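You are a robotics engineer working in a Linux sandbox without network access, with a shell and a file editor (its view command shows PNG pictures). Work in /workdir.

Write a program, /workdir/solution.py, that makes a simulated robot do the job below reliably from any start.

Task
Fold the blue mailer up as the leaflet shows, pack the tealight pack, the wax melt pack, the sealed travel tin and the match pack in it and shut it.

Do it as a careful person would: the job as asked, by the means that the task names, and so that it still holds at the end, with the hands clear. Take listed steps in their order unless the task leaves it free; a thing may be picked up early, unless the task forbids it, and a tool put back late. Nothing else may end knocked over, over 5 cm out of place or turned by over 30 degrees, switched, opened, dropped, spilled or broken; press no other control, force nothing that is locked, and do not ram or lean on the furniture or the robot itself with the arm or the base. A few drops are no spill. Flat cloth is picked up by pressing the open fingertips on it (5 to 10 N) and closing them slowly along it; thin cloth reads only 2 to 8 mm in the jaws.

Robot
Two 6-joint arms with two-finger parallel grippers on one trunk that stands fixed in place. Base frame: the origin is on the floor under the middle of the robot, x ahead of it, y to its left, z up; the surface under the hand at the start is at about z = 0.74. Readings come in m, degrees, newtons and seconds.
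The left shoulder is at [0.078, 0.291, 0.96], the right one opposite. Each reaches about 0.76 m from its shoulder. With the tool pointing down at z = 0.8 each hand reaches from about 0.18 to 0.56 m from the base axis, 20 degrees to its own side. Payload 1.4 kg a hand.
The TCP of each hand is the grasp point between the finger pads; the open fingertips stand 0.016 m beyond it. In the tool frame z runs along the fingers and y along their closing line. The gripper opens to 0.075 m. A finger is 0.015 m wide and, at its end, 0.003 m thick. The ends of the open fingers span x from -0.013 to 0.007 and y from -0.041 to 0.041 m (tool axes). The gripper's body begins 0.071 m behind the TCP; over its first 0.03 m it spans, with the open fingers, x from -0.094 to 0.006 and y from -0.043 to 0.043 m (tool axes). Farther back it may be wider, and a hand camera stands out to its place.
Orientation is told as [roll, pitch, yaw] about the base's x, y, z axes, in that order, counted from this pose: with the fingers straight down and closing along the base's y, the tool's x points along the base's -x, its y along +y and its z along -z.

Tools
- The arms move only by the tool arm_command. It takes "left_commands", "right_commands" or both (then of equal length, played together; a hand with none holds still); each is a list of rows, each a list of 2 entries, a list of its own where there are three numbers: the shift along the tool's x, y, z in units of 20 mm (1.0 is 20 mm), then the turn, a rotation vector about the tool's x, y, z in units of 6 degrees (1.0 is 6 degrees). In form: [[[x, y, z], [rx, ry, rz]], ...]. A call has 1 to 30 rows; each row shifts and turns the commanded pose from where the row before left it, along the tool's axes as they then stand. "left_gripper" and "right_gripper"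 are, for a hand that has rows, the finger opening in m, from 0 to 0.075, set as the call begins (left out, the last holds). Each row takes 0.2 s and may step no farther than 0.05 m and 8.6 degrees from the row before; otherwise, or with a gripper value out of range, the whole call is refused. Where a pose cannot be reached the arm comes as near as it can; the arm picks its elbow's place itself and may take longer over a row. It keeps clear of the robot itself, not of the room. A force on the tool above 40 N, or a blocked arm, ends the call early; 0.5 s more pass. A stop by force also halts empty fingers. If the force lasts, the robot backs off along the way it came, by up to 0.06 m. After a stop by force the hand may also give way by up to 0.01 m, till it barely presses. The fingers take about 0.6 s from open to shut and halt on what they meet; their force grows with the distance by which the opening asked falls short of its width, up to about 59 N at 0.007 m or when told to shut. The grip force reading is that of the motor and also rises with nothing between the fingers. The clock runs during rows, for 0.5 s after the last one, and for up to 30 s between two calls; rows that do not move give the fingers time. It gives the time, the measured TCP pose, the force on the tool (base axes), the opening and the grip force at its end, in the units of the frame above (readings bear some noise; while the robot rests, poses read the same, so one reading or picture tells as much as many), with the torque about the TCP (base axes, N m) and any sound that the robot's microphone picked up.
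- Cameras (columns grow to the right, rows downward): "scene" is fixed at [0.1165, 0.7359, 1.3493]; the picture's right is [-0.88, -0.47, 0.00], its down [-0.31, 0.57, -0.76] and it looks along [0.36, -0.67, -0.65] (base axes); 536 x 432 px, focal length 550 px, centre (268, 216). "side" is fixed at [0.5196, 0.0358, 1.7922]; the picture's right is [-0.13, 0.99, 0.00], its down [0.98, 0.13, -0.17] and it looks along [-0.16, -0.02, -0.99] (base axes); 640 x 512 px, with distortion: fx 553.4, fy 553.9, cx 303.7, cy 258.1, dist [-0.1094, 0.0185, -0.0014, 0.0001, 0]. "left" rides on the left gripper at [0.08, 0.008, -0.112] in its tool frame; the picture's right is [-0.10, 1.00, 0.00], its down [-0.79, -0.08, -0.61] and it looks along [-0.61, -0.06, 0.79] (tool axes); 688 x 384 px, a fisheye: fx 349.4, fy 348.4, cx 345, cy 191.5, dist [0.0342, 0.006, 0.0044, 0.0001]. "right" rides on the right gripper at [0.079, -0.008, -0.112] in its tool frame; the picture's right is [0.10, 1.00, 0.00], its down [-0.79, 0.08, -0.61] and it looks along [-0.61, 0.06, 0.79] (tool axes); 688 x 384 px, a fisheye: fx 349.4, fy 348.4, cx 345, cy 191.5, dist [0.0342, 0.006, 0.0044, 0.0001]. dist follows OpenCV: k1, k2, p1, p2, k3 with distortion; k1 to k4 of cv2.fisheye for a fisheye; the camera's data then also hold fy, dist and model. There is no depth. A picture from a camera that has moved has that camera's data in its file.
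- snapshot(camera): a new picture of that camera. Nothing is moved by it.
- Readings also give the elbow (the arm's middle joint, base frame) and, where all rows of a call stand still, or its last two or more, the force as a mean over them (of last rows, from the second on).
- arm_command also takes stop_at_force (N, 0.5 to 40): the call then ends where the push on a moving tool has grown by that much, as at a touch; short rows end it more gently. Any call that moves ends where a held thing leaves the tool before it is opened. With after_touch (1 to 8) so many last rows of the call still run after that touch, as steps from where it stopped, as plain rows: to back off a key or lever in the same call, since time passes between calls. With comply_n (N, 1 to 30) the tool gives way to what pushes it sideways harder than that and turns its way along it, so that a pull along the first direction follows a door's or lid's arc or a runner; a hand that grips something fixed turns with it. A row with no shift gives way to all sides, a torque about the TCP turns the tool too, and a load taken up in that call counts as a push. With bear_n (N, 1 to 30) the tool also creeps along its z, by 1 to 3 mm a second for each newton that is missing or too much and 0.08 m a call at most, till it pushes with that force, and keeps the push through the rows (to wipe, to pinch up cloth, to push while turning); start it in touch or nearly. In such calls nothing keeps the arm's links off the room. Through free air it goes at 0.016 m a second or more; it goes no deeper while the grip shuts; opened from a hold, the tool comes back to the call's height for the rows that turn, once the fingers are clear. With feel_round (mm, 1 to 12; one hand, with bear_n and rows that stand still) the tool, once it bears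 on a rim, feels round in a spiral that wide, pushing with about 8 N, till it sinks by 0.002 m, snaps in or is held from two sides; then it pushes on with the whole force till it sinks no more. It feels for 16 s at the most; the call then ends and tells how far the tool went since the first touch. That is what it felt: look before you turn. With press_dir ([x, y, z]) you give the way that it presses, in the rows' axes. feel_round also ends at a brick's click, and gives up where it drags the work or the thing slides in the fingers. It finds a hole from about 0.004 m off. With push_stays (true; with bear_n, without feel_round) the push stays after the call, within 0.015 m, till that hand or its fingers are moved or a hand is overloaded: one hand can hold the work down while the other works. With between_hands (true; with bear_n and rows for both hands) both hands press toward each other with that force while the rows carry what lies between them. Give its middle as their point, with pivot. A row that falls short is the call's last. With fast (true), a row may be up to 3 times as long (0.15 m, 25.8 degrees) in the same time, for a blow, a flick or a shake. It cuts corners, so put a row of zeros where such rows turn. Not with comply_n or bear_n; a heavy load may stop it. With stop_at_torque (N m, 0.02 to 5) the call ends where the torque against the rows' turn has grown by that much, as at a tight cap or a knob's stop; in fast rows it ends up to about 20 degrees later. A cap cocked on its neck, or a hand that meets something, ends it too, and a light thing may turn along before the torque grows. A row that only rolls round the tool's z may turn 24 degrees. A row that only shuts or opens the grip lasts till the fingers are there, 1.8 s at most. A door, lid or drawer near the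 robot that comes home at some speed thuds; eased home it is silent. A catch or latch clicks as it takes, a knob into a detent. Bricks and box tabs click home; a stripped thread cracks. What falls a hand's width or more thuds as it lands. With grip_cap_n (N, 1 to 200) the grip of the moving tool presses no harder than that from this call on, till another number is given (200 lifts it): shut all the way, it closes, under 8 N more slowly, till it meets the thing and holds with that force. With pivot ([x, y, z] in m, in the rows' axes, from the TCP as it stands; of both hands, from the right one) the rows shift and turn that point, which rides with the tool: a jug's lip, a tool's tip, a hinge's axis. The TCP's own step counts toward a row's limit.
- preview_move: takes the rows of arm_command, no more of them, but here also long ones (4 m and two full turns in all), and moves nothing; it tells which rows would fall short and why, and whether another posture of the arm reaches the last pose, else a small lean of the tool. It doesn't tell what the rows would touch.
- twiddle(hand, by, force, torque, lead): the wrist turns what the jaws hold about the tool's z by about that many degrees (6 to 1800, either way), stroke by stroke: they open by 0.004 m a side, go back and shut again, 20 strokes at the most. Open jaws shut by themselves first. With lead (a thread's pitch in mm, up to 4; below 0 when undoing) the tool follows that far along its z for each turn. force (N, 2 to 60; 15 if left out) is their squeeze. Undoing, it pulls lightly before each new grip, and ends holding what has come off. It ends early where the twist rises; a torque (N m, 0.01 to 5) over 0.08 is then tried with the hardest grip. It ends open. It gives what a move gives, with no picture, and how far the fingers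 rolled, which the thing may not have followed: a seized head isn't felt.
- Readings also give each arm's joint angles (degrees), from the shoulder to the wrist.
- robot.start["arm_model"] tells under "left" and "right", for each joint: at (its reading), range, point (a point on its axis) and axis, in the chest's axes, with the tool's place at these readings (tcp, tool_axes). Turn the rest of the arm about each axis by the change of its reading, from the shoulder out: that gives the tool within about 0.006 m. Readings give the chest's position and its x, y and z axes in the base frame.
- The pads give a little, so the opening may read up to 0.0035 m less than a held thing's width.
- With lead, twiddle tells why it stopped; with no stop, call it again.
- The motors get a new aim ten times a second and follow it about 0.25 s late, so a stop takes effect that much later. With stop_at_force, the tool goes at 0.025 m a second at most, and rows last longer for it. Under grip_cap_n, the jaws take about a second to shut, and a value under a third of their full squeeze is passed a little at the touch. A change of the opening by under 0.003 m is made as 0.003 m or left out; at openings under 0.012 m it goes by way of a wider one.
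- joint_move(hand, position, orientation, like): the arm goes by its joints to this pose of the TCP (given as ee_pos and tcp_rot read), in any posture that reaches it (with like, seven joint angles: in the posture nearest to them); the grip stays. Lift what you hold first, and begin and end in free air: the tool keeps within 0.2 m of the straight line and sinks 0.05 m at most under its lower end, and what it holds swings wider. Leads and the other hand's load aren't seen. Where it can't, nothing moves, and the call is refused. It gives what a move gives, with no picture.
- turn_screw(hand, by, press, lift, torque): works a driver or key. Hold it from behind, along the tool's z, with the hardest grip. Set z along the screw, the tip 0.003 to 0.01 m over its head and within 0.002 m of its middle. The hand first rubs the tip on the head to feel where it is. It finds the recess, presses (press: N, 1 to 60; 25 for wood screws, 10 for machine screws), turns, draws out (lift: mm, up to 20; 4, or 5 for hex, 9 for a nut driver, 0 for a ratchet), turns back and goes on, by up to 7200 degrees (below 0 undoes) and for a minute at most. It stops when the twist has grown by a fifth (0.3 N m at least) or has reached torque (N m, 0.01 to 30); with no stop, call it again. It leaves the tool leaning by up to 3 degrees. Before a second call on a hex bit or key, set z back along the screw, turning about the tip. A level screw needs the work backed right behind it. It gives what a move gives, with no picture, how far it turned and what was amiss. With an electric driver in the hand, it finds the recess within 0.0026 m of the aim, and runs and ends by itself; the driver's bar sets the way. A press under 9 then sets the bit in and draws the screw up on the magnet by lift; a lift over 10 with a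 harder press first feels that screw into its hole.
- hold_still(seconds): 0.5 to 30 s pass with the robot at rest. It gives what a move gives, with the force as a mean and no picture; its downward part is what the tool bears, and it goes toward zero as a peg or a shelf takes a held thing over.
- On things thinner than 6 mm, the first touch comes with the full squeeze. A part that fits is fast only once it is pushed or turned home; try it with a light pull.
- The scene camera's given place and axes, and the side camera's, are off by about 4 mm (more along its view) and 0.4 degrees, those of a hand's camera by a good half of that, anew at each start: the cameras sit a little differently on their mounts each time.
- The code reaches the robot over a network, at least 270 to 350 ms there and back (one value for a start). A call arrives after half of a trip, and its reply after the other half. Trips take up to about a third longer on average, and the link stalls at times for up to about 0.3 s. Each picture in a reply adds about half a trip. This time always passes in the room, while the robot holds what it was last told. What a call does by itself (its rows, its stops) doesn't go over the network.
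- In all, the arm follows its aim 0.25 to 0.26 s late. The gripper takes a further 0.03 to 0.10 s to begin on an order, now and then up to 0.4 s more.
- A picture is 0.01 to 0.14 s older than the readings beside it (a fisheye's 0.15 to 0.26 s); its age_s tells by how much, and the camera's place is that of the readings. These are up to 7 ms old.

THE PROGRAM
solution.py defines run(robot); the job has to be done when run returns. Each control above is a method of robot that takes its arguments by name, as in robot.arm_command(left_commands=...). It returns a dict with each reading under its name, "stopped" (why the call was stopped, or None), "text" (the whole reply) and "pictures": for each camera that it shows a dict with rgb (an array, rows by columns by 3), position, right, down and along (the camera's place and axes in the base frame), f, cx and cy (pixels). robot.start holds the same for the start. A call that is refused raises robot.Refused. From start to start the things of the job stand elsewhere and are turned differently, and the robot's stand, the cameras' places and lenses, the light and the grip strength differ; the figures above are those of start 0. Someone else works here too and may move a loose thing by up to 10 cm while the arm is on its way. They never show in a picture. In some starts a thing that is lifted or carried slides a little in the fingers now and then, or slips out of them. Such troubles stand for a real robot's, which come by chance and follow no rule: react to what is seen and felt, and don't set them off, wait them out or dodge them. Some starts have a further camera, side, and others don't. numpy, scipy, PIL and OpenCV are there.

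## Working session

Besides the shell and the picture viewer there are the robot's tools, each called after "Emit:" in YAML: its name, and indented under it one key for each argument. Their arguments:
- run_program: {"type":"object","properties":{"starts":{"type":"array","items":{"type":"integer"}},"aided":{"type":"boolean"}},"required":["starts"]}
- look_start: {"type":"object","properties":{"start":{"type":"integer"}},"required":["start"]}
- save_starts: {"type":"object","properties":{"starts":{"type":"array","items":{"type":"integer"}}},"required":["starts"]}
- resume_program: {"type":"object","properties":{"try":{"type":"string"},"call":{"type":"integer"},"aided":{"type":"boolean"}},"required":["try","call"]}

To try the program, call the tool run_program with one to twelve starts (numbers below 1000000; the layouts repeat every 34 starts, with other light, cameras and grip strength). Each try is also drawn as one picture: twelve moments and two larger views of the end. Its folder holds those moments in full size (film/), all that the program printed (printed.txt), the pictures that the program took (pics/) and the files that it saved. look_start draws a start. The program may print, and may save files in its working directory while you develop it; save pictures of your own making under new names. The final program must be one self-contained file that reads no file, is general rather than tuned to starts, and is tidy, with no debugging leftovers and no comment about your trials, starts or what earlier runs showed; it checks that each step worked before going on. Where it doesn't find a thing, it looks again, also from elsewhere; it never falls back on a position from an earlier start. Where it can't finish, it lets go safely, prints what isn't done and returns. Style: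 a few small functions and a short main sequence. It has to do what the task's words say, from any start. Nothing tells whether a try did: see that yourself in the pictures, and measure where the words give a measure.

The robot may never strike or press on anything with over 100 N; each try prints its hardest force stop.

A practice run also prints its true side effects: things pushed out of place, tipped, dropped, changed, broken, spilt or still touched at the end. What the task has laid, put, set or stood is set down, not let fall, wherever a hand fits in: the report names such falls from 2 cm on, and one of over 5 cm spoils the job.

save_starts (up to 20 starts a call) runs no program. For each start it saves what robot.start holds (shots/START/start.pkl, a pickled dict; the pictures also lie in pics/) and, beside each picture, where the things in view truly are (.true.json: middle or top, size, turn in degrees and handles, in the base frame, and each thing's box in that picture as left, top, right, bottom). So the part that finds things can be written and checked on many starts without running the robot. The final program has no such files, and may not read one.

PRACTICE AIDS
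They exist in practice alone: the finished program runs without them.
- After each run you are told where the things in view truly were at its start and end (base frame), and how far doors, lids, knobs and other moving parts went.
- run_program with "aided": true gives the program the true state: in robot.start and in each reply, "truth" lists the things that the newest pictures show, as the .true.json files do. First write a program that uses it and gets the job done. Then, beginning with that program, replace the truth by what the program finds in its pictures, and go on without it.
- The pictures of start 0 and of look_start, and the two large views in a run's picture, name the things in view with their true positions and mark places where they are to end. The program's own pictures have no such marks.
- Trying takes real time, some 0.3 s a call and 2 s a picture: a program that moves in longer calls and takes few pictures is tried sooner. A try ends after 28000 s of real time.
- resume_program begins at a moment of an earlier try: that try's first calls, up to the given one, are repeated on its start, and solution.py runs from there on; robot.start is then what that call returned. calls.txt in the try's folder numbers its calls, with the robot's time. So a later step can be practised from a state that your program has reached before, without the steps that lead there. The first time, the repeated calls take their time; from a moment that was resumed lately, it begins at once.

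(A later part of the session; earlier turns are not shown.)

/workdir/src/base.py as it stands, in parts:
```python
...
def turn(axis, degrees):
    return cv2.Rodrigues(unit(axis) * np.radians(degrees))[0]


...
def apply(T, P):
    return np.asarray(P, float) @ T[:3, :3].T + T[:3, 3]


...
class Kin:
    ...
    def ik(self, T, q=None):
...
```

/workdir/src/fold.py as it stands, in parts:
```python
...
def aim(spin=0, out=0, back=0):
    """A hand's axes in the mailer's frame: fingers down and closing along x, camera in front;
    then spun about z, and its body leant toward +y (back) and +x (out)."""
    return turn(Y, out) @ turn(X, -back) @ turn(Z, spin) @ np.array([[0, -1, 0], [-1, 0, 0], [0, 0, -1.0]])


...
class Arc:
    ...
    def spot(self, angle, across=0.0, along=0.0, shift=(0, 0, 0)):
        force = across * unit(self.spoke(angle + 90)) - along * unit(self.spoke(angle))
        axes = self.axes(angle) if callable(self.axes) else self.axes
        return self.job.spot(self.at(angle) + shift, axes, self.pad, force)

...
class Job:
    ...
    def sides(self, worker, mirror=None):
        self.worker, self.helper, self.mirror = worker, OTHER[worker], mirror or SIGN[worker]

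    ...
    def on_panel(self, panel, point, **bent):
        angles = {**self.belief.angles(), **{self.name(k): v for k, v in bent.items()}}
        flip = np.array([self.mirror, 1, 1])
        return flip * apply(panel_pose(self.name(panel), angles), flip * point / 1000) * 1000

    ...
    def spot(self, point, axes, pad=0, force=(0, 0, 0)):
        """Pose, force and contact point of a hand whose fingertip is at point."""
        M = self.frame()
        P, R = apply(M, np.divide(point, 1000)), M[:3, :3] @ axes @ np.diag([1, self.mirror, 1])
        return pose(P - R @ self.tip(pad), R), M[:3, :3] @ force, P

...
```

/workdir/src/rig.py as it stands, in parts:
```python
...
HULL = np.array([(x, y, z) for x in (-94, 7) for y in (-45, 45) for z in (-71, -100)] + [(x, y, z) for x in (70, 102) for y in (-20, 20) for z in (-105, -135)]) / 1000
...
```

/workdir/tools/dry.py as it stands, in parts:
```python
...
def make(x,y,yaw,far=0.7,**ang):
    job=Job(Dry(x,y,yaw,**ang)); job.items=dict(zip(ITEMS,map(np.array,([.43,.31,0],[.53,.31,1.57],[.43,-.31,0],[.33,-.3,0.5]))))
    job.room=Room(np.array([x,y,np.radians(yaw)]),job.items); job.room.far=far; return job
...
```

```bash
cd /workdir; cat > /tmp/d10.py <<'E'
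import sys; sys.path.insert(0,'/workdir/tools')
from dry import *
job=make(0.392,0,-90,far=0.61,lid=0,tuck=3,back=89); job.sides('R'); K=KIN['R']
print(np.degrees(K.lo),np.degrees(K.hi))
for r0 in (0,180):
  print('flip',r0,'rows: out; cols: theta',list(range(-30,121,15)))
  for out in (-30,-15,0,15,30,45,60,75,90):
    o=''; q=None
    for a in range(-30,121,15):
        T=job.spot(job.on_panel('tuck',(45,262,1.25),tuck=a),turn(X,a)@aim(90,out,0)@turn(Z,r0))[0]
        q1,m=K.ik(T,q); 
        if m<0:
            q2,m2=K.ik(T)
            if m2>m: q1,m=q2,m2
        q=q1 if m>-20 else None
        j=np.argmin(np.minimum(q1-K.lo,K.hi-q1))+1
        hull=apply(T,HULL); ok=((hull[:,0]>0.175)|(hull[:,2]>0.888)).all()
        o+=' %4d%s%s'%(m,'j%d'%j if m<10 else '  ',' ' if ok else '*')
    print('%3d'%out,o)
E
python3 /tmp/d10.py
```

```text
[-148.  -88.    2.  -88.    2. -118.] [173. 118. 175.  88. 178. 118.]
flip 0 rows: out; cols: theta [-30, -15, 0, 15, 30, 45, 60, 75, 90, 105, 120]
-30   -99j4   -99j4   -99j4   -99j4   -12j4    11      23      10     -99j5   -14j5   -27j5 
-15   -99j4   -99j4   -99j4    -9j4    20      41      30      18      10     -22j5   -34j5 
  0   -99j4   -99j4   -99j4    16      40      54      42      33       2j4   -35j4   -99j5 
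 15   -99j4   -99j4     5j4    32      55      57      42      32      -5j4   -36j4   -99j4 
 30   -99j4   -99j4    21      45      58      47      33      23     -12j4   -38j4   -99j4 
 45   -99j4     9j4    36      53      55      40      27      16     -16j4   -39j4   -99j4 
 60     2j4    27      32      36      41      37      26      11     -14j4   -34j4   -99j5 
 75    11      14      17      20      24      27      29       9j4    -9j4   -24j4   -33j5 
 90     7j5     8j5     8j5     9j5     9j5    10       7j4     2j4    -2j4    -5j4    -7j4 
flip 180 rows: out; cols: theta [-30, -15, 0, 15, 30, 45, 60, 75, 90, 105, 120]
-30   -99j4   -99j4   -99j4   -21j6   -28j6   -36j6   -99j6   -99j6    -1j5   -99j4   -99j4 
-15   -99j4   -99j4   -99j4   -10j6   -14j6   -16j6   -14j6    -2j6    -4j4   -99j4   -99j4 
  0   -99j4   -99j4     0j6    -2j6    -4j6    -3j6     1j6    11     -11j4   -99j4   -99j4 
 15   -99j4   -14j4     4j6     3j6     3j6     5j6    10      17     -15j4   -99j4   -99j4 
 30   -99j4     5j4     7j6     7j6     8j6    10      15      17     -15j4   -39j4   -99j4 
 45    -3j4    10       9j6     9j6    10      13      17      15     -10j4   -31j4   -99j4 
 60     8j6     7j6     7j6     8j6    10      14      18      16      -3j4   -20j4   -33j4 
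 75   -10j6    -8j6    -5j6    -1j6     3j6     9j6    15      18       4j4    -7j4   -18j4 
 90   -99j4   -99j4   -99j6   -99j6   -31j6   -16j6    -1j6     8j5     8j5     8j5     8j5 
```

```bash
cd /workdir; cat > /tmp/d11.py <<'E'
import sys; sys.path.insert(0,'/workdir/tools')
from dry import *
def mg(h,Ts):
    q=None; o=99
    for T in Ts: q,m=KIN[h].ik(T,q); o=min(o,m)
    return o
for x,y,yaw in ((0.392,0,-90),(0.42,0,-90),(0.392,0.06,-90),(0.392,-0.06,-90),(0.392,0,-105),(0.392,0,-75)):
  job=make(x,y,yaw,far=0.61,lid=0,tuck=3,back=89); job.sides('R'); print(x,y,yaw)
  for lean in (-15,-30,-42):
    o='  lean %d helper'%lean
    for out in (60,70,78): o+=' %d'%mg('L',[job.spot(job.on_panel('lid',(-67,150,1),lid=l),turn(X,l)@aim(-90,-out,0))[0] for l in np.linspace(0,lean,4)])
    o+='  worker'
    for out in (40,50,60,70,80): o+=' %d'%mg('R',[job.spot(job.on_panel('tuck',(45,262,1.25),lid=lean*s,tuck=112*s),turn(X,(112+lean)*s)@aim(90,out,0))[0] for s in np.linspace(0,1,8)])
    print(o)
E
python3 /tmp/d11.py
```

```text
0.392 0 -90
  lean -15 helper 27 17 10  worker -23 -22 -19 -15 -8
  lean -30 helper 18 15 8  worker 5 3 3 5 7
  lean -42 helper -99 11 6  worker 27 24 22 21 13
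0.42 0 -90
  lean -15 helper 27 17 10  worker -18 -17 -14 -9 -3
  lean -30 helper 6 15 8  worker 9 8 8 10 11
  lean -42 helper -99 -99 6  worker 26 28 26 21 12
0.392 0.06 -90
  lean -15 helper 27 17 9  worker -14 -14 -13 -9 -3
  lean -30 helper 3 8 9  worker 11 8 7 8 9
  lean -42 helper -99 -16 -10  worker 31 27 24 21 19
0.392 -0.06 -90
  lean -15 helper 28 20 15  worker -31 -29 -25 -19 -13
  lean -30 helper 23 16 11  worker 0 0 2 4 8
  lean -42 helper -99 12 9  worker 25 23 23 18 8
0.392 0 -105
  lean -15 helper 1 0 -8  worker -24 -25 -25 -22 -17
  lean -30 helper -99 -99 -99  worker 3 0 -3 -4 -4
  lean -42 helper -99 -99 -99  worker 25 18 13 9 5
0.392 0 -75
  lean -15 helper 31 24 20  worker -20 -17 -13 -8 -4
  lean -30 helper 24 18 16  worker 9 11 13 17 6
  lean -42 helper 19 14 13  worker 10 14 17 17 6
```

```bash
cd /workdir; ls; wc -l src/*.py
```

```text
__pycache__
old
pics
runs
shots
solution.py
src
start0
tools
view
   99 src/base.py
   56 src/blank.py
  133 src/dev.py
  243 src/fold.py
  181 src/items.py
  182 src/lid.py
   38 src/main.py
   67 src/pack.py
  242 src/rig.py
  261 src/see.py
  163 src/sides.py
  151 src/turn.py
  144 src/walls.py
 1960 total
```

```bash
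cd /workdir; cat src/lid.py
```

```text
from pack import *

SIDE_ON = 70


def clamp_lid(job):
    """The helping hand takes the lid and its flat wing from the side."""
    axes = aim(-90, -SIDE_ON, 0)
    job.help([job.spot(job.on_panel('lid', (-67, 150, 1)) - 85 * axes[:, 2], axes)], grip=50, **TRAVEL)
    job.look(0.008)
    job.help([job.spot(job.on_panel('lid', (-67, 150, 1)), axes)])
    job.expect(lid=0)
    job.holding, job.braced = job.spot(job.on_panel('lid', (-67, 150, 1)), axes), True
    job.help([job.holding], grip=0, wait=3)
    job.bear(7)


def get_behind(job, arc):
    """Sets the front finger behind a flap of the lid. Gives the angle at which it stands."""
    start = max(job.angle(arc.crease), 0) - 38
    job.work([arc.spot(start, shift=(60, -10, 5))], grip=62, **TRAVEL)
    job.look()
    job.work([arc.spot(start), arc.spot(start + 18)])
    return start + 23


def release(job, arc, start, rest):
    job.work([arc.spot(start)], grip=62, wait=1)
    job.work([arc.spot(a) for a in np.linspace(start, rest - 12, 4)[1:]] + [arc.spot(rest - 12, shift=-70 * arc.axes[:, 2])], step=0.015)
    job.expect(10, **{arc.crease: rest})
    job.look()


def fold_tuck(job):
    arc = Arc(job, 'tuck', (35, 268, -1), aim(90, 58, 0), pad=(6, 31))
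    job.sweep(arc, get_behind(job, arc), 110, 5, 1.3, stride=15)
    release(job, arc, 100, 62)


def fold_wing(job):
    """Sweeps a wing round and squeezes it onto the lid."""
    arc = Arc(job, 'wing', (118, 164, -2), aim(90, SIDE_ON, 0), pad=31)
    job.sweep(arc, get_behind(job, arc), 130, 3.5)
    job.work([job.spot(arc.at(132) * (1, 0, 1) + (0, 57, 0), arc.axes)], grip=0, wait=3)
    release(job, arc, 135, 90)


def take_tuck(job):
    """The working hand takes the tuck flap, and the hand that held the lid becomes the worker."""
    clamp, job.holding = job.holding and job.holding[0], None
    job.sides(job.helper)
    axes = turn(X, job.angle('tuck')) @ aim(-90, -40, 0)
    point = job.on_panel('tuck', (15, 250, 1))
    job.help([job.spot(point - 70 * axes[:, 2] - side * X, axes) for side in (100, 0)], grip=36, **TRAVEL)
    job.help([job.spot(point, axes)], step=0.015)
    job.help([job.spot(point, axes)], grip=0, wait=3)
    if clamp is not None:
        job.work([clamp], grip=62, wait=2)
        job.work([clamp @ pose(-0.085 * Z)])
    job.holding = job.spot(point, axes)
    job.bear(7)


def let_tuck_go(job):
    T, job.holding, job.braced = job.holding[0], None, False
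    job.help([T], step=0.012)
    job.help([T], grip=36, wait=2)
    job.help([T @ pose(-0.07 * Z), job.spot((-200, -40, 170), aim(-60, -30, 0))], deg=8)


def fold_till(job, fold, flap, rest):
    """Folds a flap again and again till it rests at that angle."""
    for _ in range(3):
        if job.angle(flap) < rest:
            fold(job)
    if job.angle(flap) < rest - 8:
        raise Failed('the lid\'s %s does not stay folded' % flap)


def fold_flaps(job):
    """Folds the tuck flap and one wing while the other, flat wing is held; then that wing, while the tuck flap is held."""
    face_robot(job)
    job.sides('R')
    if job.angle('wingL') < 30 and (job.angle('tuck') < 48 or job.angle('wingR') < 82):
        clamp_lid(job)
        fold_till(job, fold_tuck, 'tuck', 48)
        fold_till(job, fold_wing, 'wing', 82)
    take_tuck(job)
    fold_till(job, fold_wing, 'wing', 82)
    let_tuck_go(job)


def steady(job):
    """Lays the helping hand's closed fingers across a side wall's ridge, and presses the mailer down by it. Gives their way off."""
    point, axes = np.array([-80, -51, 60.0]), aim(0, -SIDE_ON, 0)
    job.doubt(6, 'lid', 'tuck')
    job.hover(point + (-45, 0, 30), axes, 0)
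    job.holding = job.spot(point, axes, force=-7 * Z)
    job.help([job.spot(point + (-8, 0, 10), axes), job.holding], step=0.012)
    job.look(0.002)
    return [job.spot(point + way, axes) for way in ((0, 0, 3), (-25, 0, 8), (-90, 0, 30))]


def open_lid(job):
    """Swings a lid that hangs half shut right back, with the open jaws astride its tuck flap."""
    lid, aside = job.angle('lid'), (70, -15, 20)
    arc = Arc(job, 'lid', (56, 264, 1), lambda a: turn(Z, -20) @ turn(X, 0.8 * a - 16) @ aim(0, 64, 0), 'tuck')
    job.work([arc.spot(lid, shift=aside)], grip=34, **TRAVEL)
    job.work([arc.spot(a) for a in np.linspace(lid, -35, 7)], step=0.012, wait=8)
    job.work([arc.spot(-15), arc.spot(0), arc.spot(0, shift=aside)])
    job.expect(15, lid=5)
    job.doubt(8, 'tuck')
    job.look(0.002)


def wedge(job, lid, tuck, opening, inward=0.0, closing=0.0, deeper=0.0):
    """Open jaws astride the crease between the lid and its tuck flap, pushing toward the lid's hinge and round it."""
    tilt = turn(X, max(0, lid + tuck / 2 - 90))
    front = job.on_panel('tuck', (0, 268, -1), lid=lid, tuck=tuck) - deeper * tilt @ Z
    return job.spot(front, tilt @ aim(90, 35, 0), (4, opening / 2), turn(X, lid) @ (0, -closing, -inward))


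def felt_lid(job):
    """The angles of the lid and its tuck flap, from where the fingertips stand on them."""
    half = job.rig.hands[job.worker].opening() / 2
    lid = Arc(job, 'lid', (0, 195, -1), None, pad=(4, -half)).felt(50)[0]
    return lid, Arc(job, 'tuck', (0, 268, -1), None, pad=(4, half), lid=lid).felt(115)[0]


def on_lid(job, lid, down=0.0, above=0.0, opening=64, tilt=0):
    """The back finger on the lid's top."""
    return job.spot(job.on_panel('lid', (0, 195, -1), lid=lid) + above * Z, turn(X, tilt) @ aim(90, 35, 0), (4, -opening / 2), -down * Z)


def bring_lid_down(job):
    """Folds the tuck flap under between the open jaws, and leads it in behind the front wall."""
    job.work([job.spot((190, -20, 190), aim(90, 40, 0))], grip=45, **TRAVEL)
    way_off = steady(job)
    if job.angle('lid') > 20:
        open_lid(job)
    lid, tuck = job.angle('lid'), job.angle('tuck')
    job.work([job.spot((150, 30, 235), aim(90, 45, 0)), wedge(job, lid, tuck, 45, deeper=-28)], grip=45, **TRAVEL)
    job.work([wedge(job, lid, tuck, 45, deeper=-10), wedge(job, lid, tuck, 45, 1), wedge(job, max(lid + 5, 3), 85, 45, 4),
              wedge(job, max(lid + 8, 15), 108, 45, 5)], step=0.008)
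    closing, deeper = 0.3, 0.0
    for goal in (20, 24, 28, 31, 34, 39, 45, 52, 58, 64, 69, 72):
        if goal > 50 and job.holding:
            job.holding = None
            job.help(way_off, step=0.015)
        opening, fold = (45, 113) if goal < 30 else (40, 120)
        inward = np.interp(goal, (35, 52), (4.5 + 0.3 * deeper, 2 + 0.1 * deeper))
        job.work([wedge(job, goal, fold, opening, inward, closing, deeper)], grip=opening, step=0.005)
        lid, tuck = felt_lid(job)
        closing = np.clip(closing + 0.09 * (goal - lid), -2, 4)
        deeper = np.clip(deeper + 0.35 * (fold - tuck), -6, 12)
    job.work([on_lid(job, lid, 4, 0, 40, tilt) for lid, tilt in ((73, 36), (76, 18), (78, 0))], step=0.006)


def press_lid(job):
    """Presses the lid home with one finger. Tells whether it went all the way down."""
    job.work([on_lid(job, 78, 4)], grip=64, step=0.008)
    lid = felt_lid(job)[0]
    if lid > 62:
        job.work([on_lid(job, 90, 4), on_lid(job, 90, 12)], step=0.008, wait=10)
        lid = felt_lid(job)[0]
    job.work([on_lid(job, a) for a in np.linspace(lid, min(lid, 60), 3)] + [on_lid(job, min(lid, 60), above=80)], step=0.008)
    return lid > 84


def shut_lid(job):
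    job.sides('L')
    if job.angle('lid') < 72:
        bring_lid_down(job)
    else:
        job.fly({job.worker: job.spot((0, -45, 150), aim(90, 35, 0))[0]}, 64)
    down = press_lid(job)
    job.expect(25, lid=70)
    job.expect(15, tuck=80, wingL=90, wingR=90)
    job.park()
    job.look(0.015, ('left', 'right', *job.rig.fixed))
    if not down or job.angle('lid') < 84:
        raise Failed('the lid does not stay shut')
```

```bash
cd /workdir; cat src/fold.py
```

```text
from rig import *

X, Y, Z = np.eye(3)
SIGN = {'L': -1, 'R': 1}
OTHER = {'L': 'R', 'R': 'L'}
PARK = {'L': pose([0.28, 0.33, 0.93], DOWN), 'R': pose([0.28, -0.33, 0.93], DOWN)}
TIP = np.array([0.001, 0.0, 0.0153])
TRAVEL = dict(step=0.035, deg=8)
HAND_BOXES = np.array([((-28, -45, -4), (8, 45, 17)), ((-50, -53, -28), (8, 53, -4)), ((-72, -60, -50), (8, 60, -28)),
                       ((-94, -66, -200), (8, 66, -50)), ((0, -20, -138), (102, 20, -105))]) / 1000


def aim(spin=0, out=0, back=0):
    """A hand's axes in the mailer's frame: fingers down and closing along x, camera in front;
    then spun about z, and its body leant toward +y (back) and +x (out)."""
    return turn(Y, out) @ turn(X, -back) @ turn(Z, spin) @ np.array([[0, -1, 0], [-1, 0, 0], [0, 0, -1.0]])


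def raised(T, mm):
    return pose(mm / 1000 * Z) @ T


class Arc:
    """The way of a fingertip that rides at a point of a panel while a crease turns."""

    def __init__(self, job, crease, point, axes, panel=None, pad=0, **bent):
        self.job, self.crease, self.point, self.axes, self.pad = job, crease, point, axes, pad
        self.panel, self.bent = panel or crease, bent

    def at(self, angle):
        return self.job.on_panel(self.panel, self.point, **self.bent, **{self.crease: angle})

    def spoke(self, angle):
        return (self.at(angle) - self.at(angle + 180)) / 2

    def spot(self, angle, across=0.0, along=0.0, shift=(0, 0, 0)):
        force = across * unit(self.spoke(angle + 90)) - along * unit(self.spoke(angle))
        axes = self.axes(angle) if callable(self.axes) else self.axes
        return self.job.spot(self.at(angle) + shift, axes, self.pad, force)

    def felt(self, near):
        """The angle at which the fingertip stands, and how hard it turns the panel."""
        tip, force = self.job.feel(self.job.worker, self.pad)
        d = tip - self.at(near) + self.spoke(near)
        angle = near + np.degrees(np.arctan2(d @ self.spoke(near + 90), d @ self.spoke(near)))
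        return angle, force @ unit(self.spoke(angle + 90))


class Job:
    """Two-handed work in the mailer's frame (mm), which may be mirrored in x."""

    def __init__(self, rig):
        self.rig, self.belief, self.holding, self.braced = rig, rig.belief, None, False
        self.items, self.room, self.carried = {}, None, None
        self.rolled, self.latched, self.packed = set(), set(), set()
        self.sides('R')

    def sides(self, worker, mirror=None):
        self.worker, self.helper, self.mirror = worker, OTHER[worker], mirror or SIGN[worker]

    def frame(self):
        return self.belief.place() @ np.diag([self.mirror, 1, 1, 1])

    def name(self, panel):
        """The panel's full name; of a pair, the one on the +x side."""
        return panel if panel in PANELS else panel + 'LR'[self.mirror > 0]

    def angle(self, panel):
        return self.belief.angles()[self.name(panel)]

    def expect(self, spread=3.0, **angles):
        for panel, angle in angles.items():
            self.belief.reset(self.name(panel), angle, spread)

    def doubt(self, spread, *panels):
        for panel in panels:
            self.belief.loosen(self.name(panel), spread)

    def on_panel(self, panel, point, **bent):
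        angles = {**self.belief.angles(), **{self.name(k): v for k, v in bent.items()}}
        flip = np.array([self.mirror, 1, 1])
        return flip * apply(panel_pose(self.name(panel), angles), flip * point / 1000) * 1000

    def tip(self, pad):
        """A point of the fingertips in the tool's frame: pad is its offset along the closing line, or (toward the camera, that)."""
        x, y = pad if isinstance(pad, tuple) else (0, pad)
        return TIP + np.array([x, self.mirror * y, 0]) / 1000

    def spot(self, point, axes, pad=0, force=(0, 0, 0)):
        """Pose, force and contact point of a hand whose fingertip is at point."""
        M = self.frame()
        P, R = apply(M, np.divide(point, 1000)), M[:3, :3] @ axes @ np.diag([1, self.mirror, 1])
        return pose(P - R @ self.tip(pad), R), M[:3, :3] @ force, P

    def feel(self, side, pad=0):
        """A fingertip's place and push."""
        hand, back = self.rig.hands[side], np.linalg.inv(self.frame())
        return apply(back @ hand.true(), self.tip(pad)) * 1000, back[:3, :3] @ hand.push()

    def lag(self, spot):
        """How far the working hand has stayed from a spot."""
        return apart(self.rig.hands[self.worker].true(), spot[0])[0] * 1000

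    def help(self, spots, grip=None, **options):
        self.rig.move(**{self.helper: spots}, grip=None if grip is None else {self.helper: grip}, **options)

    def work(self, spots, grip=None, **options):
        """Moves the working hand, while a holding hand takes up its push."""
        paths = {self.worker: spots}
        if self.holding:
            T, press, P = self.holding
            if self.braced:
                paths[self.helper] = [(T, press, P, -force, point) for _, force, point in spots]
            else:
                extra = [0.5 * F * (1, 1, 0) + max(0, np.linalg.norm([*F[:2], max(F[2], 0)]) + 0.6 * min(F[2], 0)) * Z for _, F, _ in spots]
                paths[self.helper] = [(T, press - more, P) for more in extra]
        self.rig.move(**paths, grip=None if grip is None else {self.worker: grip}, **options)

    def hover(self, point, axes, grip):
        """Brings the helping hand to a point by the mailer, and follows if a look shows that to have moved."""
        for _ in range(3):
            goal = self.spot(point, axes)
            self.help([goal], grip=grip, **TRAVEL)
            self.look(0.006)
            if apart(goal[0], self.spot(point, axes)[0])[0] < 0.018:
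                return

    def hold(self, point, axes, press=7, above=70):
        """Pins the mailer to the table with the helping hand's closed fingertips."""
        p = np.array([*point, 4.0])
        self.hover(p + above * Z, axes, 0)
        self.holding = self.spot(p, axes, force=-press * Z)
        self.help([self.spot(p + 10 * Z, axes), self.spot(p, axes), self.holding], step=0.012)

    def pinch(self, point, axes, above=60):
        """Takes the upright front wall from above with the helping hand."""
        self.hover(np.add(point, above * Z), axes, 40)
        self.holding = self.spot(point, axes)
        self.help([self.holding], step=0.015)
        self.help([self.holding], grip=0, wait=3)
        self.expect(front=90)

    def bear(self, press):
        """Presses the pinched mailer down."""
        T, _, P = self.holding
        self.holding = T, -press * Z, P
        self.help([T, self.holding], step=0.012)

    def heel(self, degrees):
        """Lifts the pinched mailer's +x side, about the far end of its other side flap."""
        M, foot, R = self.frame(), -0.2 * X, turn(Y, -degrees)
        self.help([self.holding[0], M @ pose(foot - R @ foot, R) @ np.linalg.inv(M) @ self.holding[0]], step=0.012)

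    def let_go(self, above=70, grip=None):
        T, self.holding, self.braced = self.holding[0], None, False
        if grip:
            self.help([T], step=0.012)
            self.help([T], grip=grip, wait=2)
        self.help([T, raised(T, above)], step=0.015)

    def sweep(self, arc, start, end, across, along=0.0, stride=20, limit=26):
        """Turns a panel along an arc, pushing as hard as it proves to need."""
        aimed = reached = start
        for _ in range(int((end - start) / stride) + 14):
            goal = min(end, aimed + stride, reached + stride + 5)
            self.work([arc.spot(a, across, along) for a in np.linspace(aimed, goal, 2 + int(abs(goal - aimed) / 15))[1:]], step=0.008)
            aimed = goal
            reached, felt = arc.felt(aimed)
            self.expect(**{arc.crease: reached})
            if aimed == end and (reached > end - 1.5 or across == limit):
                break
            across = min(limit, max(felt, across + 0.2 * np.radians(aimed - reached) * np.linalg.norm(arc.spoke(aimed))))
        if reached < end - 16:
            raise Failed('the %s does not fold' % arc.crease)

    def look(self, moved=0.003, cameras=('left', 'right', 'scene')):
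        """Corrects the belief by pictures, and seeks farther if the mailer is not where it was thought to be."""
        views = [self.rig.view(camera) for camera in cameras]
        for hand in NAME.values():
            self.belief.loosen(hand, [0] * 6 + [0.001] * 3 + [0.003] * 3)
        belief, fits = self.belief, []
        before = belief.x, belief.cov
        for spread in (moved, 0.035, 0.015):
            belief.x, belief.cov = before[0].copy(), before[1].copy()
            if len(fits) == 2:
                place = find_mailer([view(belief.x) for _, view in views], belief.angles())
                belief.reset('place', belief.get('place') if place is None else place, 0.001)
            belief.loosen('place', (spread, spread, min(8 * spread, 0.2)))
            matched = belief.update(views)
            fits.append((belief.agreement(views) - 0.03 * len(fits), belief.x, belief.cov))
            if not moved or (matched > 60 and fits[-1][0] > 0.88):
                break
        agreement, belief.x, belief.cov = max(fits, key=lambda fit: fit[0])
        if agreement < 0.7:
            raise Failed('the mailer does not look as it should')
        return views

    def clearances(self, poses):
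        """How far an open hand keeps from the standing parts of the mailer, at each of the poses."""
        rim = carried(self.belief.frames()[RIM_PANEL], RIM_POINT)
        points = np.vstack([rim, (rim + [rim[RIM_PANEL == k].mean(0) for k in RIM_PANEL]) / 2])
        points = points[points[:, 2] > TABLE + 0.015]
        local = np.array([apply(np.linalg.inv(T), points) for T in poses])[:, :, None]
        return np.linalg.norm(local - np.clip(local, HAND_BOXES[:, 0], HAND_BOXES[:, 1]), axis=3).min((1, 2), initial=1.0)

    def way_round(self, side, T):
        """A hand's way to T through free air, which swings out to its own side or goes over the top where the mailer stands in between."""
        def wide(A):
            return pose(-SIGN[side] * max(0, 0.28 + SIGN[side] * A[1, 3]) * Y) @ A

        def high(A):
            return pose(max(0, 1.02 - A[2, 3]) * Z) @ A

        def cost(way):
            poses = [blend(A, B, s) for A, B in zip([start] + way, way) for s in np.linspace(0, 1, 2 + int(apart(A, B)[0] / 0.015))]
            return np.sum(np.maximum(0, 0.04 - self.clearances(poses)) ** 2) + 2e-4 * len(way)
        start = self.rig.hands[side].true()
        ways = [[T], [wide(start), T], [wide(T), T], [wide(start), wide(T), T]]
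        if self.rig.hands[side].reaches(high(start)) and self.rig.hands[side].reaches(high(T)):
            ways.append([high(start), high(T), T])
        return min(ways, key=cost)

    def fly(self, goals, grip=None):
        self.rig.move(**{side: self.way_round(side, T) for side, T in goals.items()}, grip=None if grip is None else dict.fromkeys(goals, grip), **TRAVEL)

    def park(self, sides='LR'):
        self.fly({side: PARK[side] for side in sides})

    def withdraw(self):
        """Lets go of everything, draws both hands back along their fingers and parks them."""
        self.holding, self.braced, self.carried = None, False, None
        busy = [side for side in (self.worker, self.helper) if apart(self.rig.hands[side].read(), PARK[side])[0] > 0.06]
        for side in busy:
            hand = self.rig.hands[side]
            T = hand.read()
            back = T @ pose(-0.07 * Z)
            for path, options in (([T], {}), ([T], dict(grip={side: hand.opening() + 18}, grip_cap_n=200)), ([back, raised(back, 60)], {})):
                with suppress(Failed):
                    self.rig.send({side: path}, step=0.012, wait=2, **options)
        for side in (self.worker, self.helper):
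            with suppress(Failed):
                self.park(side)
            self.rig.jump(side, PARK[side])
```

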